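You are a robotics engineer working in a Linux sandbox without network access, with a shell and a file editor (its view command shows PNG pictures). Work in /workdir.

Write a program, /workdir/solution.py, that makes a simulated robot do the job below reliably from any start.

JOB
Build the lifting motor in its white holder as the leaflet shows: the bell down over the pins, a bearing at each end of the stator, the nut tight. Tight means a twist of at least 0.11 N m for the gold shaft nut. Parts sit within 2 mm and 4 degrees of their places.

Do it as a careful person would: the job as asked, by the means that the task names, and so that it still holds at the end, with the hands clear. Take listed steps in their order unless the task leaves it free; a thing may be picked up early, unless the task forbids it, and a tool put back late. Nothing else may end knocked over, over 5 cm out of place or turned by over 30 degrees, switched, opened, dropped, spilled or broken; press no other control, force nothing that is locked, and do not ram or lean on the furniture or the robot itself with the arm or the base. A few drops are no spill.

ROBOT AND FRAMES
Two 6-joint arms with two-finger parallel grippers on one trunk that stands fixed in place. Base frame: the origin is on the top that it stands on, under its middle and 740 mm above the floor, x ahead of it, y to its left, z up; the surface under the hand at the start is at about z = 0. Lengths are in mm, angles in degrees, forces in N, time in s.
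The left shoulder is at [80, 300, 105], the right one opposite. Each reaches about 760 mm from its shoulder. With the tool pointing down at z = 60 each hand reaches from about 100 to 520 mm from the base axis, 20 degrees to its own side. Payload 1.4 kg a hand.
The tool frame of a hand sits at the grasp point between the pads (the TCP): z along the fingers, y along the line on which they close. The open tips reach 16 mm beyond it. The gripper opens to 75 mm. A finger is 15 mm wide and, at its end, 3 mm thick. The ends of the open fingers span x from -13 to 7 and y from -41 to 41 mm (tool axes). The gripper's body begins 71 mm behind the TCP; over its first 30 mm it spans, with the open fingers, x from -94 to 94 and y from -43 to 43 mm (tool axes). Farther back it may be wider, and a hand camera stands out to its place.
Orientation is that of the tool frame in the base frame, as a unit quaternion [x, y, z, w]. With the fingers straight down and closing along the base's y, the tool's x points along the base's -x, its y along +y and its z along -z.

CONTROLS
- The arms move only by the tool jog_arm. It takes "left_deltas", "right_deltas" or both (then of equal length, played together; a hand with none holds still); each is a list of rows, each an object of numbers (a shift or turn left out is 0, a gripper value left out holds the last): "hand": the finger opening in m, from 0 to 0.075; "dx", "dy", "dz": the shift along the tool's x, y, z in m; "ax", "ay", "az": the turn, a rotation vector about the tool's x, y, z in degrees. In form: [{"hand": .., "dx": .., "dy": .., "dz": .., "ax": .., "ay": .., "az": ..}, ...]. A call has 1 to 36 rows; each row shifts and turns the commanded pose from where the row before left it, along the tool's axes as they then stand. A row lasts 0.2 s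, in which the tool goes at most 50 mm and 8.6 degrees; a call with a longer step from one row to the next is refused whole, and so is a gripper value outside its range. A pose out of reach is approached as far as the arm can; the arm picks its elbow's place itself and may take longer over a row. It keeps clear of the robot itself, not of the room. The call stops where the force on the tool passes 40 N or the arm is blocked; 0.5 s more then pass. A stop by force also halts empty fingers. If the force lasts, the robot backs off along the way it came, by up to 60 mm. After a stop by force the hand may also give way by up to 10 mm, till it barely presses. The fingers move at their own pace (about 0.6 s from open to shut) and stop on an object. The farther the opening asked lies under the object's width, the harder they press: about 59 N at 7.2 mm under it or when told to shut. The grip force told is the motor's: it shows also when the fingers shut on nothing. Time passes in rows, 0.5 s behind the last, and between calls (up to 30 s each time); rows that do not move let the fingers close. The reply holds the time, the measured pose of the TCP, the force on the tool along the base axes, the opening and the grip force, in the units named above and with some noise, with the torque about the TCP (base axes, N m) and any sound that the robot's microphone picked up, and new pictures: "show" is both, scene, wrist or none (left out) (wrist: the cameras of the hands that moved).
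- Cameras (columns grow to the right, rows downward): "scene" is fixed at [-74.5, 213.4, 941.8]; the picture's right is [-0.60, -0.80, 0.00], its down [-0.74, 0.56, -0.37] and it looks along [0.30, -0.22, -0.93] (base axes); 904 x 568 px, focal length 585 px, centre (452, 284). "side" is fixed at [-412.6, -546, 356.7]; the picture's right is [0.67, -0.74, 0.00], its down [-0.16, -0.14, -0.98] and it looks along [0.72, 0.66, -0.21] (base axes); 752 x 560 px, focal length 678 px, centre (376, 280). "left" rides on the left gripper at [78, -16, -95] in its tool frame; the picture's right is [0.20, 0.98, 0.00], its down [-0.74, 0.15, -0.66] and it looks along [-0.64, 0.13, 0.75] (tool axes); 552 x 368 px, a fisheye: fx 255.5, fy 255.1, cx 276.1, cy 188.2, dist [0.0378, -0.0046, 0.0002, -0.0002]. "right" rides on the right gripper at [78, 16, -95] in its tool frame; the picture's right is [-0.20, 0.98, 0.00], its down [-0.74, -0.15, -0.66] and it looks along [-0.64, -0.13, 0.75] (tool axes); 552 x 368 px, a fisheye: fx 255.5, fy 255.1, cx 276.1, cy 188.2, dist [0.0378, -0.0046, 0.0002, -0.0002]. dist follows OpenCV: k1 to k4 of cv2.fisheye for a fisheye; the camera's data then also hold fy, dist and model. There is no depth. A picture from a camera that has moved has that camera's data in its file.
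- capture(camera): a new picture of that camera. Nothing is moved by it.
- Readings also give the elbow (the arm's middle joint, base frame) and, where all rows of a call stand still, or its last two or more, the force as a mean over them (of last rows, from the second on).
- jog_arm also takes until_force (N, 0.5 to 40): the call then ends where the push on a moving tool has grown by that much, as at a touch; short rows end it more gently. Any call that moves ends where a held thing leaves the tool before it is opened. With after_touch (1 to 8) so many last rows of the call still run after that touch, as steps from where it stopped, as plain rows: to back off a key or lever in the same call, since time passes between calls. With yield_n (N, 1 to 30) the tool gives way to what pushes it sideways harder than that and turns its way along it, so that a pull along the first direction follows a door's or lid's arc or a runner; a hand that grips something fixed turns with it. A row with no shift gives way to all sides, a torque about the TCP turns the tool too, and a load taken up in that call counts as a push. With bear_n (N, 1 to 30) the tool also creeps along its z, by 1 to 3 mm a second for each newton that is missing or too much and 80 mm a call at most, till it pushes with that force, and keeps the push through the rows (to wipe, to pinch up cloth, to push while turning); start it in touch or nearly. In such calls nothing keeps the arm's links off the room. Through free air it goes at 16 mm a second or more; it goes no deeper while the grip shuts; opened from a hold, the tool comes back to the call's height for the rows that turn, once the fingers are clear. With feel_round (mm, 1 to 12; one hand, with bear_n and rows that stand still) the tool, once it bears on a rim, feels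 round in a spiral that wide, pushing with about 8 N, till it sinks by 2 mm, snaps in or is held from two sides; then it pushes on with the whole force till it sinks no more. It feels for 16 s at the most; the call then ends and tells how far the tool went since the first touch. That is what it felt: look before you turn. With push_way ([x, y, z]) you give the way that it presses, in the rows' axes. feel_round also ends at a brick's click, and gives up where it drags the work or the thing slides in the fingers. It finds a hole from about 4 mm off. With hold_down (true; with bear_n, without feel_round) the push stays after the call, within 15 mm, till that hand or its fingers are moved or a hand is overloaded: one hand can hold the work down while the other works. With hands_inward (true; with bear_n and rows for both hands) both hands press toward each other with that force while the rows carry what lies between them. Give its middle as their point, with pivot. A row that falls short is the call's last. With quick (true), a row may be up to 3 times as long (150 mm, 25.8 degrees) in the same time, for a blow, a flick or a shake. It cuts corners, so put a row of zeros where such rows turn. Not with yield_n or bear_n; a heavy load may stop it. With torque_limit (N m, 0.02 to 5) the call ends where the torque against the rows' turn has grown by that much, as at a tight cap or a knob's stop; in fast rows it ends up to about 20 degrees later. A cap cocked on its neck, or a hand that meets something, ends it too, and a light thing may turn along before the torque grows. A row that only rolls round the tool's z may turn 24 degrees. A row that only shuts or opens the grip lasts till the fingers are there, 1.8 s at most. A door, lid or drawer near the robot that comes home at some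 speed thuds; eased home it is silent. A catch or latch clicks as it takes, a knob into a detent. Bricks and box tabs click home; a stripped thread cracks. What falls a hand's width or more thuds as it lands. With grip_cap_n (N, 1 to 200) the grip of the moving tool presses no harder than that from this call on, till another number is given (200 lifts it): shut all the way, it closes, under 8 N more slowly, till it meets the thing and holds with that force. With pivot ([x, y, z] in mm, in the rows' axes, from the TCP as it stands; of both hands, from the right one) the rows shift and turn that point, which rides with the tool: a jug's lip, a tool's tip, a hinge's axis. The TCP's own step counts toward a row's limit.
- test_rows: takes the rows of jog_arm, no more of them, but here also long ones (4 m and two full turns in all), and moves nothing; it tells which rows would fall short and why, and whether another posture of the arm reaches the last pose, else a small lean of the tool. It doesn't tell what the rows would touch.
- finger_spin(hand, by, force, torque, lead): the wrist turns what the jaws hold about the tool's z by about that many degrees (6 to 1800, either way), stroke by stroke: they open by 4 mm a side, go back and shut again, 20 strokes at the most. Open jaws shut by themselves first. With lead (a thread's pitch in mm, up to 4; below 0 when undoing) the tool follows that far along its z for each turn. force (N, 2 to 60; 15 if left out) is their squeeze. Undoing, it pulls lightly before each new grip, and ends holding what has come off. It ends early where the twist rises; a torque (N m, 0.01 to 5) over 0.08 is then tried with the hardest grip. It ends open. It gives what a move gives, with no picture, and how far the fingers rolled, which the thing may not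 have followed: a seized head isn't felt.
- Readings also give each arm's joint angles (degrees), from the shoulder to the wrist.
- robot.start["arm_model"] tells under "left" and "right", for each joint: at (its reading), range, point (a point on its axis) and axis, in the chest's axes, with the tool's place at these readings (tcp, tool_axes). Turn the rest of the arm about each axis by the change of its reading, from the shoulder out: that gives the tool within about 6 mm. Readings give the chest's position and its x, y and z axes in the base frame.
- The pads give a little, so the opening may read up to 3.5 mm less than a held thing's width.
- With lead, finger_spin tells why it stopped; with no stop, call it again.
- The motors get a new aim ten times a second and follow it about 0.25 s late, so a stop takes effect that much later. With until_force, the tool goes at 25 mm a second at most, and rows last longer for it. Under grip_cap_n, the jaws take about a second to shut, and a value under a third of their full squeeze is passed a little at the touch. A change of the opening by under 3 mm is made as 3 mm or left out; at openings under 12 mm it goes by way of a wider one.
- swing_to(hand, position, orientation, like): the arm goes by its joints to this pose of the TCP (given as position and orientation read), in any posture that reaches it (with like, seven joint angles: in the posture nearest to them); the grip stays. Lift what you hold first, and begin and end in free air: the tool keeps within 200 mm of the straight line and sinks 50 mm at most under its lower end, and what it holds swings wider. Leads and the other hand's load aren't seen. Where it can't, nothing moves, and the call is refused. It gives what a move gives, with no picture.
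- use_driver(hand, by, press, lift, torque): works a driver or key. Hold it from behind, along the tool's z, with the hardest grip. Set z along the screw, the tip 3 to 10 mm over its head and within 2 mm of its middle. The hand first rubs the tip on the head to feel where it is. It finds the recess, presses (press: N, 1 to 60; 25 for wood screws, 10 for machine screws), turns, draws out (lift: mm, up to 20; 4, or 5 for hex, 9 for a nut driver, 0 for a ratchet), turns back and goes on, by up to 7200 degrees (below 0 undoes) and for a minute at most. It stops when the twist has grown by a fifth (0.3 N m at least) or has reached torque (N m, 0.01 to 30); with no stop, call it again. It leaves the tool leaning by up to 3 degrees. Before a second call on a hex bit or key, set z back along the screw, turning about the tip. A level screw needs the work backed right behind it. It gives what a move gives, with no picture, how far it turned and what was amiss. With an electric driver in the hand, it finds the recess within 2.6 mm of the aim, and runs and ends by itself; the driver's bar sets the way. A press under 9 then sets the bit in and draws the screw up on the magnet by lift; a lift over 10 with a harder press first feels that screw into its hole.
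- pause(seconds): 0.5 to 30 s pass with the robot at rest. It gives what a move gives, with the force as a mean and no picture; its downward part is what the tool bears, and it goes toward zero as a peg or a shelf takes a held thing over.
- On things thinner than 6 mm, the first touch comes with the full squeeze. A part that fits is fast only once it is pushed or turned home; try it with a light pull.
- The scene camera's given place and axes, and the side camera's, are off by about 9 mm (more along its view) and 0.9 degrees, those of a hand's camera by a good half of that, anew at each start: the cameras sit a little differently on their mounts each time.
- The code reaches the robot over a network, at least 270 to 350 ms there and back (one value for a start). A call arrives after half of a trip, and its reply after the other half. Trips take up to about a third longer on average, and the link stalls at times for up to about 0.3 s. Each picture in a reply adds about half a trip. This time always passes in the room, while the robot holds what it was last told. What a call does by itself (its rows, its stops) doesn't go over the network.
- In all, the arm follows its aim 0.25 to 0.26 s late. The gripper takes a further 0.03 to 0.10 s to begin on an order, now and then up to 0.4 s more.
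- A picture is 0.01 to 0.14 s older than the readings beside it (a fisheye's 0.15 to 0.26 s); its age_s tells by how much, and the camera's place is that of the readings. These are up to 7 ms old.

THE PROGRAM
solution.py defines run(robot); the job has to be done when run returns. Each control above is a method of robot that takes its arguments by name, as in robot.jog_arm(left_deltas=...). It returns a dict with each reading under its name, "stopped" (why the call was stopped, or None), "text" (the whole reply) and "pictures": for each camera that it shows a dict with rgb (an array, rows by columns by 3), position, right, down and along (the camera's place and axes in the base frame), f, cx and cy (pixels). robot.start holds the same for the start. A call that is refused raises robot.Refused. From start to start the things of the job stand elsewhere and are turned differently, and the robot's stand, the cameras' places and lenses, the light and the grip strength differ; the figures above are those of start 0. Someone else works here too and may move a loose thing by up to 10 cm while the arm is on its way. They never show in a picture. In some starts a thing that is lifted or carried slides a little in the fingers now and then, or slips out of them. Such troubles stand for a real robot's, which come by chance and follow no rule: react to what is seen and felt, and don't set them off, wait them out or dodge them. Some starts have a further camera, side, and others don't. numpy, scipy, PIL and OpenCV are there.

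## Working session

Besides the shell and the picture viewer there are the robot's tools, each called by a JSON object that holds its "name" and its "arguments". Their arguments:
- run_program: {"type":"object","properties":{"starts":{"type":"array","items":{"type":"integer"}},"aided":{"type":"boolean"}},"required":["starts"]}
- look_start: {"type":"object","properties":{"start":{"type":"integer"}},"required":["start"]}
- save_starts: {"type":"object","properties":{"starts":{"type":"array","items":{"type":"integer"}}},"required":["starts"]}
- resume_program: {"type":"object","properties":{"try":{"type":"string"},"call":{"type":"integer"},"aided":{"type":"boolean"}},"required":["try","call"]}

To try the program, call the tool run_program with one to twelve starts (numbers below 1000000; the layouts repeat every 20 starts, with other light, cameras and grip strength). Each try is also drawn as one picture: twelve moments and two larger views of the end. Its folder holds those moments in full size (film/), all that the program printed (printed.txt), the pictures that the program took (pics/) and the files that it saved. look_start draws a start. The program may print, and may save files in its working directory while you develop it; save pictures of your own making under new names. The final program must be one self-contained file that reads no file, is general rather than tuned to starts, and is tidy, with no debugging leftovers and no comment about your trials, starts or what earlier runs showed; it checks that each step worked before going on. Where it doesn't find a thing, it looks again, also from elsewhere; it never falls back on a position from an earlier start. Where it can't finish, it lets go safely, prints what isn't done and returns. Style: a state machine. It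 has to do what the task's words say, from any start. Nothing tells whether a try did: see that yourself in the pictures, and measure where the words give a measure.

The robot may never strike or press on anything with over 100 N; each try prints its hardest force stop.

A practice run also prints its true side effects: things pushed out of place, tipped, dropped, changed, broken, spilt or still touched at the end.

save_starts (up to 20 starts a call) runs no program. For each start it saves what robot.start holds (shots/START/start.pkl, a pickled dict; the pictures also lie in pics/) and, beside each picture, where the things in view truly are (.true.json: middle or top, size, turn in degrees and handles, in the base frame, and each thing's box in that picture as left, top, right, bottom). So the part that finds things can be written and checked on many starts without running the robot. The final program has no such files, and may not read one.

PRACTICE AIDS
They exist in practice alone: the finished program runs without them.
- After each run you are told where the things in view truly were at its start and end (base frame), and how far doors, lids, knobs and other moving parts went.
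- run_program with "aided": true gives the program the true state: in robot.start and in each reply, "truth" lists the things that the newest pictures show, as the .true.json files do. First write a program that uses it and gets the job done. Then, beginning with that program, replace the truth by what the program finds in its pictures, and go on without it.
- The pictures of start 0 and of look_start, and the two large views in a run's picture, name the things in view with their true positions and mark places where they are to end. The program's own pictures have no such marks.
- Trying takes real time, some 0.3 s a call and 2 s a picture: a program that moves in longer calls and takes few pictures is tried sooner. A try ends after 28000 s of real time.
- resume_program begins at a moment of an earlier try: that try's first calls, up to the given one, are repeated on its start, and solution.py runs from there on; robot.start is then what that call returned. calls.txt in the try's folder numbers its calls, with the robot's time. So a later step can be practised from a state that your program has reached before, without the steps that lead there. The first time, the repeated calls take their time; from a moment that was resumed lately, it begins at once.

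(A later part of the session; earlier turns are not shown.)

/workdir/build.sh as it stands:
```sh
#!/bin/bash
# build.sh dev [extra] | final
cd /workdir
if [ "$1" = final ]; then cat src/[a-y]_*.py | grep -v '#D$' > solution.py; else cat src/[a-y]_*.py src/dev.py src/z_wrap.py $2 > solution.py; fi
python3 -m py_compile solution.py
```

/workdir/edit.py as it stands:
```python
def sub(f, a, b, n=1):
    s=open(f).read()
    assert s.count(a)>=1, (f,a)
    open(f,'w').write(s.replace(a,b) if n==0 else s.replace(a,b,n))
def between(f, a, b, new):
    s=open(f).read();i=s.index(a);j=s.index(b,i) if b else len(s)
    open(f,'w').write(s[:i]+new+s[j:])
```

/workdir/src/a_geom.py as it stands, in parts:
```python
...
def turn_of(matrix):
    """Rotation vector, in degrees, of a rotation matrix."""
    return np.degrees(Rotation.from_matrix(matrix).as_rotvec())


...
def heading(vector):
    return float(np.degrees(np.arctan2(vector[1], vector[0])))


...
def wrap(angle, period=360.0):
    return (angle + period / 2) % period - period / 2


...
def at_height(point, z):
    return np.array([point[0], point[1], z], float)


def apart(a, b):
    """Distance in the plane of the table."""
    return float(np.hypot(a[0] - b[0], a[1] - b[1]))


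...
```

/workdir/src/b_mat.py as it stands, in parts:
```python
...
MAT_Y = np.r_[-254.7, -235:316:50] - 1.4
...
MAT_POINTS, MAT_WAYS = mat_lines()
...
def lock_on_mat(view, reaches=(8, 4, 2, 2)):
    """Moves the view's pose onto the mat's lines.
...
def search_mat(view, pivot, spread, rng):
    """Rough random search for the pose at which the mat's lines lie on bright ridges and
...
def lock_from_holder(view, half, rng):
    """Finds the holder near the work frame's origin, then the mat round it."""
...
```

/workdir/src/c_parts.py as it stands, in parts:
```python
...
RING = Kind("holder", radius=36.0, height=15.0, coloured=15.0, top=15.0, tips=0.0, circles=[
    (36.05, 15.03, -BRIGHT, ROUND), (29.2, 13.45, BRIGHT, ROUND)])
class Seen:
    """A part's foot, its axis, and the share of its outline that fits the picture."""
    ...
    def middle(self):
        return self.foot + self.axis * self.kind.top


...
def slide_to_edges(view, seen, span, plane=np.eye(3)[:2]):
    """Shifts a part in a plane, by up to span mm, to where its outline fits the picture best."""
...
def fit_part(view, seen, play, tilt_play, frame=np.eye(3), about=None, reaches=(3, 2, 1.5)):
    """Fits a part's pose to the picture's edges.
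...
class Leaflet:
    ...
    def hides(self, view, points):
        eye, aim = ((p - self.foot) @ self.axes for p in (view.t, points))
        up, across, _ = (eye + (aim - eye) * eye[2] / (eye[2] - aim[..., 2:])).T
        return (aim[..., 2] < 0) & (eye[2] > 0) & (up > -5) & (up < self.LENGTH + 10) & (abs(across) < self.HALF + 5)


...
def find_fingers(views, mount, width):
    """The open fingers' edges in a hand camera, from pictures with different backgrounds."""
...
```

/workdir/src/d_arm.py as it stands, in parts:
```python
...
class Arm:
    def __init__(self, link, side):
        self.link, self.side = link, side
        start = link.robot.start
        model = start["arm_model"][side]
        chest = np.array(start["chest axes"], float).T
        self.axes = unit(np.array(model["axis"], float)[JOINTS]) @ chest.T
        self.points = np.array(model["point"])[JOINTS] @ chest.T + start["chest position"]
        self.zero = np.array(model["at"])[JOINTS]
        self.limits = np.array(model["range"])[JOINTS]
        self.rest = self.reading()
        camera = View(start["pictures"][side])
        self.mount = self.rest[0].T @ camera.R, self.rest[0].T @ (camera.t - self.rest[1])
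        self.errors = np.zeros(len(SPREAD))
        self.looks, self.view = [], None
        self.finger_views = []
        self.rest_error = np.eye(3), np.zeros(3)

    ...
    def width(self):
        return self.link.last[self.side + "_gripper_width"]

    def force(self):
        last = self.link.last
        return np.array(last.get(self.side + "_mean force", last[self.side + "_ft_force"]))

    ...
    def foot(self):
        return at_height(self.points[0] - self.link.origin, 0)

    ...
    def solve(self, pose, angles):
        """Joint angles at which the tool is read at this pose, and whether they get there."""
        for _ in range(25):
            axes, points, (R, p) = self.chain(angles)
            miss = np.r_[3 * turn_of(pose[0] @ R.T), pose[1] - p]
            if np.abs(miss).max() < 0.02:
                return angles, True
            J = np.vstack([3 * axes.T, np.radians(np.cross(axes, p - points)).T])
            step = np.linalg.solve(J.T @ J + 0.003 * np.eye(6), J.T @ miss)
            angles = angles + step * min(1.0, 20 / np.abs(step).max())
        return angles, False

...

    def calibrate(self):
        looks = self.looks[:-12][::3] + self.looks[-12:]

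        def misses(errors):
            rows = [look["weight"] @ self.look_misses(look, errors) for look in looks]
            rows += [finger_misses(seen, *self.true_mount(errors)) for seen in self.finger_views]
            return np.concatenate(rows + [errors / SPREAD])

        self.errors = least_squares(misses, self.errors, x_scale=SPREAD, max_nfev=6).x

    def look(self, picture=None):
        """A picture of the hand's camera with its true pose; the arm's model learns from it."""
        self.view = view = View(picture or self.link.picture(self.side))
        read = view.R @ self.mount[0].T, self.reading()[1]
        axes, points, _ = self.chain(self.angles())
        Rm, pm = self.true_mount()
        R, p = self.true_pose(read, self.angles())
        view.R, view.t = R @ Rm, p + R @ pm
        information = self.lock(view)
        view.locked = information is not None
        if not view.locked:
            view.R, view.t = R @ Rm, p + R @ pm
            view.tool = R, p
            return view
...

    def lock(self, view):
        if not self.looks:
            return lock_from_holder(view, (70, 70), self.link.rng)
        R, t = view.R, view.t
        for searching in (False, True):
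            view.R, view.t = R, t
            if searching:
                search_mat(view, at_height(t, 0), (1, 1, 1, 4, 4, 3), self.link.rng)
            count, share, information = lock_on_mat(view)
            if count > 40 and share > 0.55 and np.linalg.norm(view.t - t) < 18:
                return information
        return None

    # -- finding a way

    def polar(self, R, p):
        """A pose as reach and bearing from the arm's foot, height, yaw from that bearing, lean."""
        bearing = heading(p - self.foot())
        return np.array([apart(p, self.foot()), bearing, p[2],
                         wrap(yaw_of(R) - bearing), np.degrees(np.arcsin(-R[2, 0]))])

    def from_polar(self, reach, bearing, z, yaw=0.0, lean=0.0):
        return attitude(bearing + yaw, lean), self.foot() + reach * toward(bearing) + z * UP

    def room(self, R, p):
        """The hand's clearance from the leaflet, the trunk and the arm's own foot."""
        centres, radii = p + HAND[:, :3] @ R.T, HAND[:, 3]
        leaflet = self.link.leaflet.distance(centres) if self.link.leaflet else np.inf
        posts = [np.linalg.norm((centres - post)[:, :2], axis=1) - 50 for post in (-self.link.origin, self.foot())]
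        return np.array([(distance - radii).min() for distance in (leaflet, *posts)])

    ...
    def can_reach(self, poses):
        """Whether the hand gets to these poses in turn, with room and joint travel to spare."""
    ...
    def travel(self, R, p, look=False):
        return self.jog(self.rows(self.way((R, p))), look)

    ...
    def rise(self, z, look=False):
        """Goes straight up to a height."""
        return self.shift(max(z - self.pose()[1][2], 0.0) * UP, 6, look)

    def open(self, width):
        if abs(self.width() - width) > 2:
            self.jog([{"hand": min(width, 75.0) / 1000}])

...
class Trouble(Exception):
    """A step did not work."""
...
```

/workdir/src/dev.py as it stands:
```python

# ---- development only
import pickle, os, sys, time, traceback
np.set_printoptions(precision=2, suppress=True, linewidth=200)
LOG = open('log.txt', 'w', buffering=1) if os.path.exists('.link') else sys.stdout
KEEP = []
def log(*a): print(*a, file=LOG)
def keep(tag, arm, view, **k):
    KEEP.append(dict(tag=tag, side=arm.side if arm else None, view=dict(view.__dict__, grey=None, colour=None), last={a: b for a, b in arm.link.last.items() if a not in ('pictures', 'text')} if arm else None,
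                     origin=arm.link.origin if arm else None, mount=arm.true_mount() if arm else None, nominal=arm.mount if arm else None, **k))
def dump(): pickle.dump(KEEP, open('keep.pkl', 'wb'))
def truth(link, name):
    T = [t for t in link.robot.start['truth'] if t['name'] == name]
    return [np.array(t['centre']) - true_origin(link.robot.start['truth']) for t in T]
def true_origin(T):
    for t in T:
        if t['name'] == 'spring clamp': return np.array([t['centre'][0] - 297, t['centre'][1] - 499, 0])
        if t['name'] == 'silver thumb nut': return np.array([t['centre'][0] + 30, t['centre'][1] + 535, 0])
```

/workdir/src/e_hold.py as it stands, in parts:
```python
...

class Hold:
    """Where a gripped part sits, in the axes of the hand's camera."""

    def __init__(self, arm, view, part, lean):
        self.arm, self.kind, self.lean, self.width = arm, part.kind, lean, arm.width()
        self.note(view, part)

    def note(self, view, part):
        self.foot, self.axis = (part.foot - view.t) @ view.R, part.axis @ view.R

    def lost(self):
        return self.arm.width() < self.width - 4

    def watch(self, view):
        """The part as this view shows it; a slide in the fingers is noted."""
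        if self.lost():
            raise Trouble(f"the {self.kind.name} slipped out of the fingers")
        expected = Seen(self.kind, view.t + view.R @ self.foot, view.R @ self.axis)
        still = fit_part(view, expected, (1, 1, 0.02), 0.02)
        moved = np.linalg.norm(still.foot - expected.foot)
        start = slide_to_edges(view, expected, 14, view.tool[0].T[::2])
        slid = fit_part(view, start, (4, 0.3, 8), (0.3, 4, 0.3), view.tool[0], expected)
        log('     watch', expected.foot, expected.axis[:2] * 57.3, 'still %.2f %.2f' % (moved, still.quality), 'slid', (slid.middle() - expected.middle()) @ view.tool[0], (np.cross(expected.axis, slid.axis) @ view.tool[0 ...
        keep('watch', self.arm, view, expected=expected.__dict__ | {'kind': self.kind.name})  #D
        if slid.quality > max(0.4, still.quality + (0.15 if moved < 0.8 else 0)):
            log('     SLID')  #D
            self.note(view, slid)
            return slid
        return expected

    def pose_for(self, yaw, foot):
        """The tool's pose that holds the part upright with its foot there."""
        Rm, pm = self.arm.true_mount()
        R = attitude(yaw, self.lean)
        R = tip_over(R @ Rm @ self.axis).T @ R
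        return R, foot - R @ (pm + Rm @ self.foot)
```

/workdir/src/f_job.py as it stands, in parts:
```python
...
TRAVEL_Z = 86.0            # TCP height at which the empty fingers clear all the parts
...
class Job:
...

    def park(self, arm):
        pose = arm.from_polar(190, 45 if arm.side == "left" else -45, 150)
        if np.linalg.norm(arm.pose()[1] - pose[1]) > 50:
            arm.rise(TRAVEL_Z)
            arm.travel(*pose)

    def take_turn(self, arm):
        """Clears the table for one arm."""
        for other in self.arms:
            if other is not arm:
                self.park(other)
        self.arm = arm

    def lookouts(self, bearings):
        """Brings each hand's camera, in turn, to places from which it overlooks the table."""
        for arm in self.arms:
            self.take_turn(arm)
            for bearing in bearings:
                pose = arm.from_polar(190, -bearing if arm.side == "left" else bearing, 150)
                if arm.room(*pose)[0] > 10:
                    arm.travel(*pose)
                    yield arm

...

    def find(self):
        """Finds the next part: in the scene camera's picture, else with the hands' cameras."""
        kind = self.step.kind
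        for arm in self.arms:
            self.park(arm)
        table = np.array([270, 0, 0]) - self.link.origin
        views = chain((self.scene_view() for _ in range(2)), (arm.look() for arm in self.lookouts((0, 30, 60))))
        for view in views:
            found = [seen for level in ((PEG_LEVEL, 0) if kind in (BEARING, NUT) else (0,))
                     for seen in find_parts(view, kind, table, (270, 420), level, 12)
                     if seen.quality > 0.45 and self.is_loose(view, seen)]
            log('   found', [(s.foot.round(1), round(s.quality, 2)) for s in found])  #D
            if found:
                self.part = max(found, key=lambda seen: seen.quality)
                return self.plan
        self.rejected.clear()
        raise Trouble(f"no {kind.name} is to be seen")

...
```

```bash
cd /workdir && python3 - <<'EOF'
from edit import *
f='src/d_arm.py'
sub(f,"                return angles, True","                return wrap(angles), True")
between(f,'    def lock(self, view):','    # -- finding a way','''    def lock(self, view):
        """Sets the view's pose by the mat; the first few views have to show the holder's ring, too."""
        view.hidden = self.link.leaflet.hides(view, MAT_POINTS)
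        if len(self.looks) < 3:
            information = lock_from_holder(view, (70 if not self.looks else 25,) * 2, self.link.rng)
            ring = fit_part(view, Seen(RING, np.zeros(3)), (2, 2, 0.1), 0.1)
            return information if ring.quality > 0.5 and apart(ring.foot, (0, 0)) < 1 else None
        R, t = view.R, view.t
        for searching in (False, True):
            view.R, view.t = R, t
            if searching:
                search_mat(view, at_height(t, 0), (1, 1, 1, 4, 4, 3), self.link.rng)
            count, share, information = lock_on_mat(view)
            log('        lock', searching, count, '%.2f %.1f %.1f' % (share, np.linalg.norm(view.t - t), np.linalg.norm(turn_of(view.R @ R.T))))  #D
            if count > 40 and share > 0.55 and np.linalg.norm(view.t - t) < 15:
                return information
        return None

''')
sub(f,'''        self.link, self.side = link, side
''','''        self.link, self.side = link, side
        self.outward = 1 if side == "left" else -1
''')
f='src/f_job.py'
between(f,'    def park(self, arm):','    def take_turn','''    def park(self, arm):
        """Draws an arm back, and swings it out no farther than clears the mat and the leaflet."""
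        if self.scene is None:
            pose = arm.from_polar(190, arm.polar(*arm.pose())[1], 150)
        else:
            poses = [arm.from_polar(190, arm.outward * bearing, 150) for bearing in (0, 15, 30, 45)]
            pose = next((pose for pose in poses if arm.room(*pose)[0] > 80
                         and not MAT_Y[0] - 110 < pose[1][1] < MAT_Y[-1] + 90), poses[-1])
        if np.linalg.norm(arm.pose()[1] - pose[1]) > 30:
            arm.rise(TRAVEL_Z)
            arm.travel(*pose)

''')
sub(f,'''-bearing if arm.side == "left" else bearing, 150)''','''-arm.outward * bearing, 150)''')
between(f,'    def calibrate(self):','    def find(self):','''    def calibrate(self):
        """Each arm looks at the holder in several postures to learn where its fingers truly are."""
        for arm in sorted(self.arms, key=lambda arm: -apart(arm.foot(), self.axis)):
            if arm.finger_views:
                continue
            self.take_turn(arm)
            arm.open(75)
            reach, bearing = np.clip(apart(arm.foot(), self.axis) - 40, 190, 400), heading(-arm.foot())
            lean = 0 if reach < 350 else 12
            views = []
            for z, yaw, more in LOOKS:
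                pose = arm.from_polar(reach + more, bearing, z, yaw, lean + more)
                if sum(view.locked for view in views) < 5 and arm.can_reach([pose]):
                    views.append(arm.travel(*pose, look=True))
            fingers = find_fingers(views, arm.mount, arm.width()) if views else None
            if fingers is None or len(arm.looks) < 3:
                raise Trouble(f"the {arm.side} hand's camera doesn't show its fingers and the mat")
            arm.finger_views = [fingers]
            arm.calibrate()
            log(arm.side, [v.locked for v in views], arm.errors)  #D
        return self.find

''')
sub(f,'''LEANS = ''','''# Postures for calibration: height, yaw, and more reach and lean.
LOOKS = ((105, 0, 0), (105, -50, 0), (105, 50, 0), (90, 0, 15), (70, 0, 0), (125, -25, 5), (125, 25, 5), (90, 0, -10))
LEANS = ''')
f='src/e_hold.py'
between(f,'class Hold:','    def pose_for','''class Hold:
    """Where a gripped part sits, in the axes of the hand's camera."""

    def __init__(self, arm, view, part, lean):
        self.arm, self.kind, self.lean, self.width = arm, part.kind, lean, arm.width()
        self.note(view, part)
        self.biases = []    # how far a free fit lies from the part while it sits still
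        self.watch(view)

    def note(self, view, part):
        self.foot, self.axis = (part.foot - view.t) @ view.R, part.axis @ view.R

    def lost(self):
        return self.arm.width() < self.width - 4

    def watch(self, view):
        """The part as this view shows it; a slide in the fingers is noted."""
        if self.lost():
            raise Trouble(f"the {self.kind.name} slipped out of the fingers")
        expected = Seen(self.kind, view.t + view.R @ self.foot, view.R @ self.axis)
        still = fit_part(view, expected, (1, 1, 0.02), 0.02)
        moved = np.linalg.norm(still.foot - expected.foot)
        sits_still = moved < 0.7 and still.quality > 0.45
        start = expected if sits_still else slide_to_edges(view, expected, 14, view.tool[0].T[::2])
        free = fit_part(view, start, (4, 0.3, 8), (0.3, 4, 0.3), view.tool[0], expected)
        log('     watch', expected.foot, expected.axis[:2] * 57.3, 'still %.2f %.2f' % (moved, still.quality), 'slid', (free.middle() - expected.middle()) @ view.tool[0], (np.cross(expected.axis, free.axis) @ view.tool[0] * 57.3)[1].round(1), '%.2f' % free.quality, self.arm.force(), self.arm.width())  #D
        keep('watch', self.arm, view, expected=expected.__dict__ | {'kind': self.kind.name})  #D
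        if sits_still:
            self.biases.append((free.middle() - expected.middle()) @ view.R)
        elif free.quality > max(0.4, still.quality + (0.15 if moved < 0.7 else 0)):
            log('     SLID')  #D
            free.foot -= view.R @ np.median(self.biases or [np.zeros(3)], 0)
            self.note(view, free)
            return free
        return expected

''')
EOF
grep -n "arm.side for arm in self.lookouts" src/f_job.py; ./build.sh dev
```

```text
154:        cameras = chain(["scene"] * 2, (arm.side for arm in self.lookouts((40, 60))))
```

{"name": "run_program", "arguments": {"starts": [1,4,7,8,9,10,11,12]}}

```text
start 1: the program ran to its end; ended at 694 s after 364 calls; force stops 0; side effects: none; picture: runs/017_start1/film.png
truly, at the start (base frame, mm): red motor bell middle [93.0, 73.0, 24.0], turned -113.0 degrees; ball bearing middle [190.0, 231.0, 24.0], turned -98.0 degrees; wound stator middle [208.0, -164.0, 16.0], turned 92.0 degrees; ball bearing middle [177.0, 132.0, 24.0], turned -98.0 degrees; gold shaft nut middle [184.0, 182.0, 28.0], turned 82.0 degrees; green cell middle [234.0, -461.0, 41.0], turned 90.0 degrees; green cell middle [234.0, -507.0, 41.0], turned 90.0 degrees; green cell middle [234.0, -553.0, 41.0], turned 90.0 degrees; wooden cell rack middle [234.0, -530.0, 15.0], turned -90.0 degrees; green cell middle [234.0, -599.0, 41.0], turned 90.0 degrees; silver thumb nut middle [154.0, -595.0, 8.0], turned 90.0 degrees; spring clamp middle [481.0, 439.0, 13.0], turned 125.0 degrees; bearing peg board middle [184.0, 182.0, 13.0], turned -98.0 degrees; leaflet middle [354.0, -211.0, 133.0], turned -92.0 degrees; white pack shell middle [199.0, -730.0, 49.0], turned -90.0 degrees; leaflet middle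 [488.0, -730.0, 133.0], turned -90.0 degrees
truly, at the end (base frame, mm): red motor bell middle [184.0, -60.0, 32.0], turned -104.0 degrees; ball bearing middle [184.0, -60.0, 19.0], turned -108.0 degrees; wound stator middle [184.0, -60.0, 31.0], turned 24.0 degrees; ball bearing middle [184.0, -60.0, 43.0], turned -126.0 degrees; gold shaft nut middle [184.0, -60.0, 56.0], turned 82.0 degrees; green cell middle [234.0, -461.0, 41.0], turned 90.0 degrees; green cell middle [234.0, -507.0, 41.0], turned 90.0 degrees; green cell middle [234.0, -553.0, 41.0], turned 90.0 degrees; wooden cell rack middle [234.0, -530.0, 15.0], turned -90.0 degrees; silver thumb nut middle [154.0, -595.0, 8.0], turned 90.0 degrees; bearing peg board middle [184.0, 182.0, 13.0], turned -98.0 degrees; leaflet middle [354.0, -211.0, 133.0], turned -92.0 degrees; spring clamp middle [481.0, 439.0, 13.0], turned 125.0 degrees; leaflet middle [488.0, -730.0, 133.0], turned -90.0 degrees
The nut takes a twist of 0.36 N m.
The motor is built and the nut is tight.

start 4: the program ran to its end; ended at 976 s after 579 calls; force stops 0; side effects: none; picture: runs/017_start4/film.png
truly, at the start (base frame, mm): red motor bell middle [262.0, 63.0, 24.0], turned 8.0 degrees; ball bearing middle [319.0, 258.0, 24.0], turned -122.0 degrees; wound stator middle [160.0, -202.0, 16.0], turned -153.0 degrees; ball bearing middle [265.0, 174.0, 24.0], turned -122.0 degrees; gold shaft nut middle [292.0, 216.0, 28.0], turned 58.0 degrees; bearing peg board middle [292.0, 216.0, 13.0], turned -122.0 degrees; green cell middle [334.0, -461.0, 41.0], turned 90.0 degrees; green cell middle [334.0, -507.0, 41.0], turned 90.0 degrees; leaflet middle [561.0, -100.0, 133.0], turned -91.0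 degrees; spring clamp middle [581.0, 439.0, 13.0], turned 125.0 degrees; wooden cell rack middle [334.0, -530.0, 15.0], turned -90.0 degrees; green cell middle [334.0, -553.0, 41.0], turned 90.0 degrees; green cell middle [334.0, -599.0, 41.0], turned 90.0 degrees; silver thumb nut middle [254.0, -595.0, 8.0], turned 90.0 degrees
truly, at the end (base frame, mm): red motor bell middle [284.0, -60.0, 32.0], turned -44.0 degrees; ball bearing middle [284.0, -60.0, 19.0], turned 113.0 degrees; wound stator middle [284.0, -60.0, 31.0], turned -110.0 degrees; ball bearing middle [284.0, -60.0, 43.0], turned 105.0 degrees; gold shaft nut middle [284.0, -60.0, 56.0], turned 105.0 degrees; green cell middle [334.0, -461.0, 41.0], turned 90.0 degrees; green cell middle [334.0, -507.0, 41.0], turned 90.0 degrees; green cell middle [334.0, -553.0, 41.0], turned 90.0 degrees; wooden cell rack middle [334.0, -530.0, 15.0], turned -90.0 degrees; silver thumb nut middle [254.0, -595.0, 8.0], turned 90.0 degrees; green cell middle [334.0, -599.0, 41.0], turned 90.0 degrees; bearing peg board middle [292.0, 216.0, 13.0], turned -122.0 degrees; white pack shell middle [299.0, -730.0, 49.0], turned -90.0 degrees; spring clamp middle [581.0, 439.0, 13.0], turned 125.0 degrees
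carry: the left hand was stopped in row 5 (left hand): the held thing left the tool; the commanded pose is now the measured one
lower: the nut doesn't go down past 56 mm
The nut takes a twist of 0.23 N m.
The motor is built and the nut is tight.

start 7: the program ran to its end; ended at 534 s after 345 calls; force stops 0; side effects: lift nut is still touched; picture: runs/017_start7/film.png
truly, at the start (base frame, mm): red motor bell middle [198.0, -22.0, 24.0], turned -55.0 degrees; ball bearing middle [263.0, 216.0, 24.0], turned -68.0 degrees; wound stator middle [311.0, -303.0, 16.0], turned 137.0 degrees; ball bearing middle [301.0, 124.0, 24.0], turned -68.0 degrees; gold shaft nut middle [282.0, 170.0, 28.0], turned 112.0 degrees; bearing peg board middle [282.0, 170.0, 13.0], turned -68.0 degrees; leaflet middle [545.0, -119.0, 133.0], turned -89.0 degrees; spring clamp middle [581.0, 389.0, 13.0], turned 125.0 degrees; green cell middle [334.0, -511.0, 41.0], turned 90.0 degrees; green cell middle [334.0, -557.0, 41.0], turned 90.0 degrees; wooden cell rack middle [334.0, -580.0, 15.0], turned -90.0 degrees; green cell middle [334.0, -603.0, 41.0], turned 90.0 degrees; green cell middle [334.0, -649.0, 41.0], turned 90.0 degrees; silver thumb nut middle [254.0, -645.0, 8.0], turned 90.0 degrees
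truly, at the end (base frame, mm): red motor bell middle [319.0, 11.0, 24.0], turned -131.0 degrees; ball bearing middle [319.0, 11.0, 11.0], turned -130.0 degrees; wound stator middle [319.0, 11.0, 23.0], turned 134.0 degrees; ball bearing middle [320.0, 11.0, 36.0], turned -136.0 degrees; gold shaft nut middle [320.0, 11.0, 56.0], turned 67.0 degrees; bearing peg board middle [282.0, 170.0, 13.0], turned -68.0 degrees; leaflet middle [545.0, -119.0, 133.0], turned -89.0 degrees; spring clamp middle [581.0, 389.0, 13.0], turned 125.0 degrees
lower: the nut doesn't go down past 56 mm
set_down: the right hand was stopped in row 3 (right hand): the arm was blocked; the commanded pose is now the measured one
set_down: the right hand was stopped in row 3 (right hand): the arm was blocked; the commanded pose is now the measured one
set_down: the right hand was stopped in row 3 (right hand): the arm was blocked; the commanded pose is now the measured one
set_down: the right hand was stopped in row 3 (right hand): the arm was blocked; the commanded pose is now the measured one
set_down: the right hand was stopped in row 3 (right hand): the arm was blocked; the commanded pose is now the measured one
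set_down: the right hand was stopped in row 3 (right hand): the arm was blocked; the commanded pose is now the measured one
give_up: the right hand was stopped in row 3 (right hand): the arm was blocked; the commanded pose is now the measured one
give_up: the right hand was stopped in row 3 (right hand): the arm was blocked; the commanded pose is now the measured one
Not done: the nut, tight

start 8: the program ran to its end; ended at 786 s after 475 calls; force stops 0; side effects: none; picture: runs/017_start8/film.png
truly, at the start (base frame, mm): red motor bell middle [242.0, 40.0, 24.0], turned 52.0 degrees; ball bearing middle [337.0, 200.0, 24.0], turned -88.0 degrees; wound stator middle [219.0, -209.0, 16.0], turned -13.0 degrees; ball bearing middle [340.0, 100.0, 24.0], turned -88.0 degrees; gold shaft nut middle [339.0, 150.0, 28.0], turned 92.0 degrees; bearing peg board middle [339.0, 150.0, 13.0], turned -88.0 degrees; spring clamp middle [581.0, 389.0, 13.0], turned 125.0 degrees; leaflet middle [550.0, -113.0, 133.0], turned -93.0 degrees; green cell middle [334.0, -511.0, 41.0], turned 90.0 degrees; green cell middle [334.0, -557.0, 41.0], turned 90.0 degrees; wooden cell rack middle [334.0, -580.0, 15.0], turned -90.0 degrees; green cell middle [334.0, -603.0, 41.0], turned 90.0 degrees; green cell middle [334.0, -649.0, 41.0], turned 90.0 degrees; silver thumb nut middle [254.0, -645.0, 8.0], turned 90.0 degrees
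truly, at the end (base frame, mm): red motor bell middle [284.0, -110.0, 32.0], turned 16.0 degrees; ball bearing middle [284.0, -110.0, 19.0], turned -145.0 degrees; wound stator middle [283.0, -110.0, 31.0], turned 23.0 degrees; ball bearing middle [284.0, -110.0, 43.0], turned -66.0 degrees; gold shaft nut middle [284.0, -110.0, 56.0], turned 96.0 degrees; green cell middle [334.0, -511.0, 41.0], turned 90.0 degrees; green cell middle [334.0, -557.0, 41.0], turned 90.0 degrees; bearing peg board middle [338.0, 150.0, 13.0], turned -88.0 degrees; wooden cell rack middle [334.0, -580.0, 15.0], turned -90.0 degrees; green cell middle [334.0, -603.0, 41.0], turned 90.0 degrees; silver thumb nut middle [254.0, -645.0, 8.0], turned 90.0 degrees; green cell middle [334.0, -649.0, 41.0], turned 90.0 degrees; spring clamp middle [581.0, 389.0, 13.0], turned 125.0 degrees; white pack shell middle [299.0, -780.0, 49.0], turned -90.0 degrees
align: the left hand doesn't get to [-1.  3. 75.]
The nut takes a twist of 0.36 N m.
The motor is built and the nut is tight.

start 9: the program ran to its end; ended at 824 s after 456 calls; force stops 0; side effects: none; picture: runs/017_start9/film.png
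truly, at the start (base frame, mm): red motor bell middle [197.0, -14.0, 24.0], turned 141.0 degrees; ball bearing middle [326.0, 132.0, 24.0], turned -106.0 degrees; wound stator middle [223.0, -278.0, 16.0], turned 103.0 degrees; ball bearing middle [298.0, 36.0, 24.0], turned -106.0 degrees; gold shaft nut middle [312.0, 84.0, 28.0], turned 74.0 degrees; leaflet middle [608.0, -286.0, 133.0], turned -98.0 degrees; spring clamp middle [581.0, 339.0, 13.0], turned 125.0 degrees; bearing peg board middle [312.0, 84.0, 13.0], turned -106.0 degrees; green cell middle [334.0, -561.0, 41.0], turned 90.0 degrees; green cell middle [334.0, -607.0, 41.0], turned 90.0 degrees; wooden cell rack middle [334.0, -630.0, 15.0], turned -90.0 degrees; green cell middle [334.0, -653.0, 41.0], turned 90.0 degrees; green cell middle [334.0, -699.0, 41.0], turned 90.0 degrees; silver thumb nut middle [254.0, -695.0, 8.0], turned 90.0 degrees
truly, at the end (base frame, mm): red motor bell middle [284.0, -160.0, 32.0], turned 76.0 degrees; ball bearing middle [284.0, -160.0, 19.0], turned -149.0 degrees; wound stator middle [284.0, -160.0, 31.0], turned 153.0 degrees; ball bearing middle [284.0, -160.0, 43.0], turned -45.0 degrees; gold shaft nut middle [284.0, -160.0, 56.0], turned 81.0 degrees; green cell middle [334.0, -561.0, 41.0], turned 90.0 degrees; green cell middle [334.0, -607.0, 41.0], turned 90.0 degrees; bearing peg board middle [312.0, 85.0, 13.0], turned -106.0 degrees; wooden cell rack middle [334.0, -630.0, 15.0], turned -90.0 degrees; green cell middle [334.0, -653.0, 41.0], turned 90.0 degrees; silver thumb nut middle [254.0, -695.0, 8.0], turned 90.0 degrees; green cell middle [334.0, -699.0, 41.0], turned 90.0 degrees; spring clamp middle [581.0, 339.0, 13.0], turned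 125.0 degrees; white pack shell middle [299.0, -830.0, 49.0], turned -90.0 degrees; leaflet middle [608.0, -286.0, 133.0], turned -98.0 degrees
lift: the right hand was stopped in row 8 (right hand): the held thing left the tool; the commanded pose is now the measured one
lift: the right hand was stopped in row 7 (right hand): the held thing left the tool; the commanded pose is now the measured one
The nut takes a twist of 0.40 N m.
The motor is built and the nut is tight.

start 10: the program ran to its end; ended at 733 s after 423 calls; force stops 0; side effects: none; picture: runs/017_start10/film.png
truly, at the start (base frame, mm): red motor bell middle [104.0, 30.0, 24.0], turned -113.0 degrees; ball bearing middle [391.0, 213.0, 24.0], turned -102.0 degrees; wound stator middle [379.0, -267.0, 16.0], turned 155.0 degrees; ball bearing middle [370.0, 115.0, 24.0], turned -102.0 degrees; gold shaft nut middle [381.0, 164.0, 28.0], turned 78.0 degrees; green cell middle [334.0, -411.0, 41.0], turned 90.0 degrees; bearing peg board middle [381.0, 164.0, 13.0], turned -102.0 degrees; green cell middle [334.0, -457.0, 41.0], turned 90.0 degrees; leaflet middle [555.0, -154.0, 133.0], turned -93.0 degrees; wooden cell rack middle [334.0, -480.0, 15.0], turned -90.0 degrees; green cell middle [334.0, -503.0, 41.0], turned 90.0 degrees; green cell middle [334.0, -549.0, 41.0], turned 90.0 degrees; spring clamp middle [581.0, 489.0, 13.0], turned 125.0 degrees; silver thumb nut middle [254.0, -545.0, 8.0], turned 90.0 degrees; white pack shell middle [299.0, -680.0, 49.0], turned -90.0 degrees; leaflet middle [588.0, -680.0, 133.0], turned -90.0 degrees
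truly, at the end (base frame, mm): red motor bell middle [284.0, -10.0, 32.0], turned -104.0 degrees; ball bearing middle [284.0, -10.0, 19.0], turned -157.0 degrees; wound stator middle [284.0, -9.0, 31.0], turned 122.0 degrees; ball bearing middle [284.0, -10.0, 43.0], turned -146.0 degrees; gold shaft nut middle [284.0, -10.0, 56.0], turned 87.0 degrees; green cell middle [334.0, -411.0, 41.0], turned 90.0 degrees; green cell middle [334.0, -457.0, 41.0], turned 90.0 degrees; green cell middle [334.0, -503.0, 41.0], turned 90.0 degrees; wooden cell rack middle [334.0, -480.0, 15.0], turned -90.0 degrees; green cell middle [334.0, -549.0, 41.0], turned 90.0 degrees; bearing peg board middle [380.0, 165.0, 13.0], turned -102.0 degrees; leaflet middle [555.0, -154.0, 133.0], turned -93.0 degrees; spring clamp middle [581.0, 489.0, 13.0], turned 125.0 degrees
The nut takes a twist of 0.28 N m.
The motor is built and the nut is tight.

start 11: the program ran to its end; ended at 786 s after 448 calls; force stops 0; side effects: none; picture: runs/017_start11/film.png
truly, at the start (base frame, mm): red motor bell middle [328.0, 6.0, 24.0], turned -36.0 degrees; ball bearing middle [255.0, 190.0, 24.0], turned -89.0 degrees; wound stator middle [248.0, -261.0, 16.0], turned -159.0 degrees; ball bearing middle [257.0, 90.0, 24.0], turned -89.0 degrees; gold shaft nut middle [256.0, 140.0, 28.0], turned 91.0 degrees; leaflet middle [567.0, -209.0, 133.0], turned -73.0 degrees; spring clamp middle [581.0, 389.0, 13.0], turned 125.0 degrees; bearing peg board middle [256.0, 140.0, 13.0], turned -89.0 degrees; green cell middle [334.0, -511.0, 41.0], turned 90.0 degrees; green cell middle [334.0, -557.0, 41.0], turned 90.0 degrees; wooden cell rack middle [334.0, -580.0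, 15.0], turned -90.0 degrees; green cell middle [334.0, -603.0, 41.0], turned 90.0 degrees; green cell middle [334.0, -649.0, 41.0], turned 90.0 degrees; silver thumb nut middle [254.0, -645.0, 8.0], turned 90.0 degrees
truly, at the end (base frame, mm): red motor bell middle [284.0, -110.0, 32.0], turned -44.0 degrees; ball bearing middle [284.0, -110.0, 19.0], turned -136.0 degrees; wound stator middle [283.0, -110.0, 31.0], turned -147.0 degrees; ball bearing middle [284.0, -110.0, 43.0], turned -45.0 degrees; gold shaft nut middle [284.0, -110.0, 56.0], turned 101.0 degrees; green cell middle [334.0, -511.0, 41.0], turned 90.0 degrees; bearing peg board middle [256.0, 140.0, 13.0], turned -88.0 degrees; green cell middle [334.0, -557.0, 41.0], turned 90.0 degrees; wooden cell rack middle [334.0, -580.0, 15.0], turned -90.0 degrees; green cell middle [334.0, -603.0, 41.0], turned 90.0 degrees; silver thumb nut middle [254.0, -645.0, 8.0], turned 90.0 degrees; green cell middle [334.0, -649.0, 41.0], turned 90.0 degrees; white pack shell middle [299.0, -780.0, 49.0], turned -90.0 degrees; leaflet middle [567.0, -209.0, 133.0], turned -73.0 degrees
The nut takes a twist of 0.40 N m.
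The motor is built and the nut is tight.

start 12: the program ran to its end; ended at 729 s after 394 calls; force stops 0; side effects: none; picture: runs/017_start12/film.png
truly, at the start (base frame, mm): red motor bell middle [159.0, 87.0, 24.0], turned -51.0 degrees; ball bearing middle [393.0, 178.0, 24.0], turned -58.0 degrees; wound stator middle [239.0, -201.0, 16.0], turned 168.0 degrees; ball bearing middle [446.0, 93.0, 24.0], turned -58.0 degrees; gold shaft nut middle [419.0, 136.0, 28.0], turned 122.0 degrees; leaflet middle [501.0, -203.0, 133.0], turned -86.0 degrees; bearing peg board middle [419.0, 136.0, 13.0], turned -58.0 degrees; green cell middle [284.0, -461.0, 41.0], turned 90.0 degrees; spring clamp middle [531.0, 439.0, 13.0], turned 125.0 degrees; green cell middle [284.0, -507.0, 41.0], turned 90.0 degrees; wooden cell rack middle [284.0, -530.0, 15.0], turned -90.0 degrees; green cell middle [284.0, -553.0, 41.0], turned 90.0 degrees; green cell middle [284.0, -599.0, 41.0], turned 90.0 degrees; silver thumb nut middle [204.0, -595.0, 8.0], turned 90.0 degrees
truly, at the end (base frame, mm): red motor bell middle [234.0, -60.0, 32.0], turned -44.0 degrees; ball bearing middle [234.0, -60.0, 19.0], turned -117.0 degrees; wound stator middle [234.0, -60.0, 31.0], turned 177.0 degrees; ball bearing middle [234.0, -60.0, 43.0], turned -168.0 degrees; gold shaft nut middle [234.0, -60.0, 56.0], turned 122.0 degrees; green cell middle [284.0, -461.0, 41.0], turned 90.0 degrees; green cell middle [284.0, -507.0, 41.0], turned 90.0 degrees; green cell middle [284.0, -553.0, 41.0], turned 90.0 degrees; wooden cell rack middle [284.0, -530.0, 15.0], turned -90.0 degrees; silver thumb nut middle [204.0, -595.0, 8.0], turned 90.0 degrees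; green cell middle [284.0, -599.0, 41.0], turned 90.0 degrees; bearing peg board middle [419.0, 136.0, 13.0], turned -58.0 degrees; white pack shell middle [249.0, -730.0, 49.0], turned -90.0 degrees; spring clamp middle [531.0, 439.0, 13.0], turned 125.0 degrees; leaflet middle [501.0, -203.0, 133.0], turned -86.0 degrees
The nut takes a twist of 0.24 N m.
The motor is built and the nut is tight.
```

```bash
cd /workdir && cat > nutlog.py <<'EOF'
import sys,re
L=open(f'runs/{sys.argv[1]}/log.txt').read().split('\n')
idx=[i for i,l in enumerate(L) if 'gripped' in l and re.search(r'\s2[456]\.\d \[',l)]
i=idx[int(sys.argv[2])]
n=0
for l in L[i:]:
    if 'lock' in l: continue
    l=re.sub(r'\s+',' ',l)
    if 'watch' in l: l=re.sub(r'slid \[.*?\] \S+ \S+','',l)
    if l.startswith(' lower'): print(l,end='');continue
    print(l[:150]);n+=1
    if n>int(sys.argv[3]): break
EOF
python3 nutlog.py 017_start7 -1 36; echo; python3 nutlog.py 017_start4 0 36
```

```text
 gripped [-19.65 125.9 -0.01] 0.6428571428571429 25.7 [-19.58 126.33 19.51]
 watch [-19.65 125.9 -0.01] [ 0.01 -0.01] still 0.00 0.66  [ 1.05 0.96 -0.09] 25.7
 399.3 lift 263
 watch [-21.01 125.78 9.88] [0.12 0.14] still 0.10 0.62  [ 0.66 0.99 -1.39] 25.7
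 watch [-21.75 125.07 62.01] [0.09 0.08] still 0.19 0.62  [ 0.03 -1.18 -1.98] 25.7
 405.2 carry 265
 watch [-1.01 3.29 69.31] [-0.66 -0.32] still 0.38 0.71  [ 0.23 0.49 -0.25] 25.7
 408.4 align 267
 watch [-0.36 -0.8 63.3 ] [0.12 0.12] still 0.32 0.66  [-2.7 -3. -0.9] 25.7
 watch [ 0.7 0.4 59.86] [-0.04 -0.08] still 0.34 0.70  [ 0. 0.9 -0.1] 25.7
 watch [ 0.12 -0.1 58.18] [-0.05 -0.01] still 0.31 0.70  [0.2 1.7 1. ] 25.7
 416.3 lower 276
 watch [ 0.54 0.31 56.24] [-0.14 -0.17] still 0.39 0.64  [0.25 0.09 0.91] 25.7
 lower 3.5 push 1.6 stuck 0 watch [ 0.09 0.14 55.46] [-0.22 -0.07] still 0.28 0.64  [1.31 1.43 3.45] 25.7
 lower 1.9 push 2.7 stuck 1 watch [ 0.11 0.14 55.48] [-0.2 -0.08] still 0.35 0.84  [2.29 2.3 4.43] 25.7
 lower 0.8 push 3.5 stuck 2 watch [ 0.11 0.14 55.47] [-0.21 -0.08] still 0.39 0.66  [1.91 2.16 3.62] 25.7
 lower 0.0 push 3.5 stuck 3 watch [ 0.21 0.17 55.55] [-0.15 -0.1 ] still 0.32 0.71  [-0.63 -0.67 2.11] 25.7
 lower 0.0 push 3.6 stuck 4 watch [ 0.13 0.12 55.45] [-0.15 -0.04] still 0.43 0.61  [-1.83 -2.44 1.4 ] 25.7
 lower 0.0 push 3.5 stuck 5 watch [ 0.08 0.18 55.42] [-0.18 -0.01] still 0.45 0.64  [-0.19 -1.83 1.13] 25.7
 lower 0.0 push 3.5 stuck 6 watch [ 0.04 0.32 55.59] [-0.26 0.11] still 0.37 0.70  [ 1.5 -0.57 2.2 ] 25.7
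 lower 0.0 push 3.7 stuck 7 watch [-0.06 0.22 55.55] [-0.33 0.06] still 0.32 0.62  [2.45 1.93 3.88] 25.7
 lower 0.0 push 3.6 stuck 8 watch [-0.16 0.16 55.57] [-0.42 -0.01] still 0.43 0.66  [2.05 1.76 3.3 ] 25.7
 lower 0.0 push 3.6 stuck 9 watch [-0.07 0.24 55.6 ] [-0.35 0.02] still 0.29 0.79  [-2.18 -1.51 1.66] 25.7
 lower 0.0 push 3.7 stuck 10 watch [ 0.43 0.5 55.44] [0.24 0.38] still 0.33 0.62  [-3.18 -2.6 0.42] 25.7
 lower 0.0 push 3.6 stuck 11 watch [ 0.65 0.72 55.6 ] [0.53 0.68] still 0.30 0.70  [-2.57 -2.64 0.85] 25.7
 lower 0.0 push 3.7 stuck 12 watch [ 0.56 1.2 55.7 ] [0.48 0.95] still 0.34 0.71  [-2.11 -3.86 0.58] 25.7
 lower 0.0 push 3.8 stuck 13 watch [ 0.09 1.4 55.88] [0.06 1.27] still 0.33 0.62  [ 1.94 -0.46 2.74] 25.7
 lower 0.0 push 3.9 stuck 14 watch [-0.22 1.3 55.9 ] [-0.39 1.02] still 0.24 0.66  [3.46 1.47 3.01] 25.7
 lower 0.0 push 3.9 stuck 15 watch [-0.76 0.84 55.97] [-0.95 0.5 ] still 0.28 0.71  [2.83 0.97 3.44] 25.7
 lower 0.0 push 4.0 stuck 16 watch [-1.31 0.24 56.04] [-1.46 -0.06] still 0.29 0.70  [2.54 2.89 3.14] 25.7
 lower 0.0 push 4.1 stuck 17 watch [-0.93 0.03 55.92] [-0.98 -0.4 ] still 0.24 0.68  [0. 1.8 3.82] 25.7
 lower 0.0 push 4.0 stuck 18 watch [-0.34 -0.42 55.93] [-0.35 -0.9 ] still 0.27 0.64  [-2.39 0.53 2.32] 25.7
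 lower 0.0 push 4.1 stuck 19TROUBLE the nut doesn't go down past 56 mm
 456.6 recover 297
 456.6 set_down 297
 watch [ 44.5 123.69 63.47] [0.13 0.19] still 0.31 0.61  [-3.92 -4.92 -4.58] 25.7
 watch [ 43.42 123.27 46.79] [-1.87 -1.75] still 0.24 0.59  [ 2.76 1.54 12.23] 25.7

 gripped [ 8.09 276.22 20.01] 0.6785714285714286 25.1 [ 7.59 276.17 40.39]
 watch [ 8.09 276.22 20.01] [-0. -0.02] still 0.01 0.68  [-0.11 0.02 0.08] 25.1
 446.6 lift 299
 watch [ 7.27 276.31 33.06] [ 0.24 -0.06] still 0.09 0.54  [ 0.57 -0.25 -1.41] 25.1
 watch [ 8.98 275.21 63.14] [ 0.18 -0.05] still 0.06 0.61  [-1.38 0.71 -1.82] 25.1
 452.2 set_down 301
 watch [40.64 99.62 67.44] [-0.39 0.2 ] still 0.02 0.68  [-2.01 2.1 -0.87] 25.1
 watch [41.21 98.97 13.95] [ 0.1 -0.04] still 0.13 0.59  [ 0.09 -0.76 0.97] 25.1
 469.2 find 311
 found [(array([ 33.2, 100. , 20. ]), 0.62), (array([ 39. , 101.1, -0. ]), 0.73)]
 474.9 plan 314
 plan right lean 0 yaw -40.0 (np.float64(105.2139493366526), np.float64(-4.786050663347396)) [-0.42 -0.45 54.4 ]
 474.9 approach 317
 near [(array([ 39.5, 101.2, -0. ]), 0.8)] True
 484.9 grip 319
 pre [ 39.32 101.07 -0. ] 0.9107142857142857 [-0.35 0.36 0.49] True
 pre [ 39.31 101.09 0.01] 0.9642857142857143 [ 0.57 -0.04 0.72] True
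 gripped [ 39.39 101.01 0.01] 0.7321428571428571 25.1 [ 39.93 101.19 21.68]
 watch [ 39.39 101.01 0.01] [0.03 0.02] still 0.00 0.71  [2.3 2.67 0.83] 25.1
 498.9 lift 331
 watch [38.57 99.97 9.76] [0.29 0.31] still 0.11 0.66  [-1.97 -2.36 -1.5 ] 25.1
 watch [36.48 97.55 65.51] [0.01 0. ] still 0.51 0.62  [-2.52 -2.9 -2.31] 25.1
 504.9 carry 333
 watch [ 2.08 -3.13 65.69] [ 0.22 -0.01] still 0.42 0.54  [1.7 1.92 0.34] 25.1
 509.9 align 335
 watch [-0.61 -0.02 62.29] [-0. -0.08] still 0.34 0.64  [ 0.5 0.8 -0.6] 25.1
 watch [-0.7 -0.43 59.04] [ 0. -0.03] still 0.50 0.68  [ 0.4 0.2 -0.1] 25.1
 518.2 lower 344
 watch [-0.01 0.23 55.81] [-0.16 -0.16] still 0.35 0.59  [-0.26 0.25 0.62] 25.1
 lower 4.0 push 0.8 stuck 0 watch [-0.1 0.18 55.75] [-0.31 -0.32] still 0.28 0.70  [1.39 1.67 3.4 ] 25.1
 lower 3.2 push 4.0 stuck 1 watch [-0.16 0.08 55.77] [-0.41 -0.47] still 0.30 0.61  [1.45 2.61 3.83] 25.1
 lower 0.1 push 4.1 stuck 2 watch [-0.15 0.07 55.78] [-0.41 -0.45] still 0.26 0.71  [0.72 1.74 3.21] 25.1
 lower 0.0 push 4.1 stuck 3 watch [-0.17 0.06 55.74] [-0.43 -0.46] still 0.32 0.64  [0.57 1.89 2.03] 25.1
 lower 0.0 push 4.1 stuck 4 watch [-0.15 0.06 55.75] [-0.42 -0.46] still 0.30 0.64  [0.04 0.14 2.68] 25.1
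 lower 0.0 push 4.1 stuck 5 watch [-0.21 0.04 55.71] [-0.46 -0.46] still 0.29 0.68  [-0.26 0.41 1.73] 25.1
 lower 0.0 push 4.0 stuck 6 watch [-0.26 0.06 55.71] [-0.59 -0.51] still 0.38 0.68  [1.94 2.55 3.57] 25.1
 lower 0.0 push 4.0 stuck 7 watch [-0.56 -0.45 56.01] [-0.98 -1.06] still 0.34 0.64  [2.58 3.29 4.24] 25.1
```

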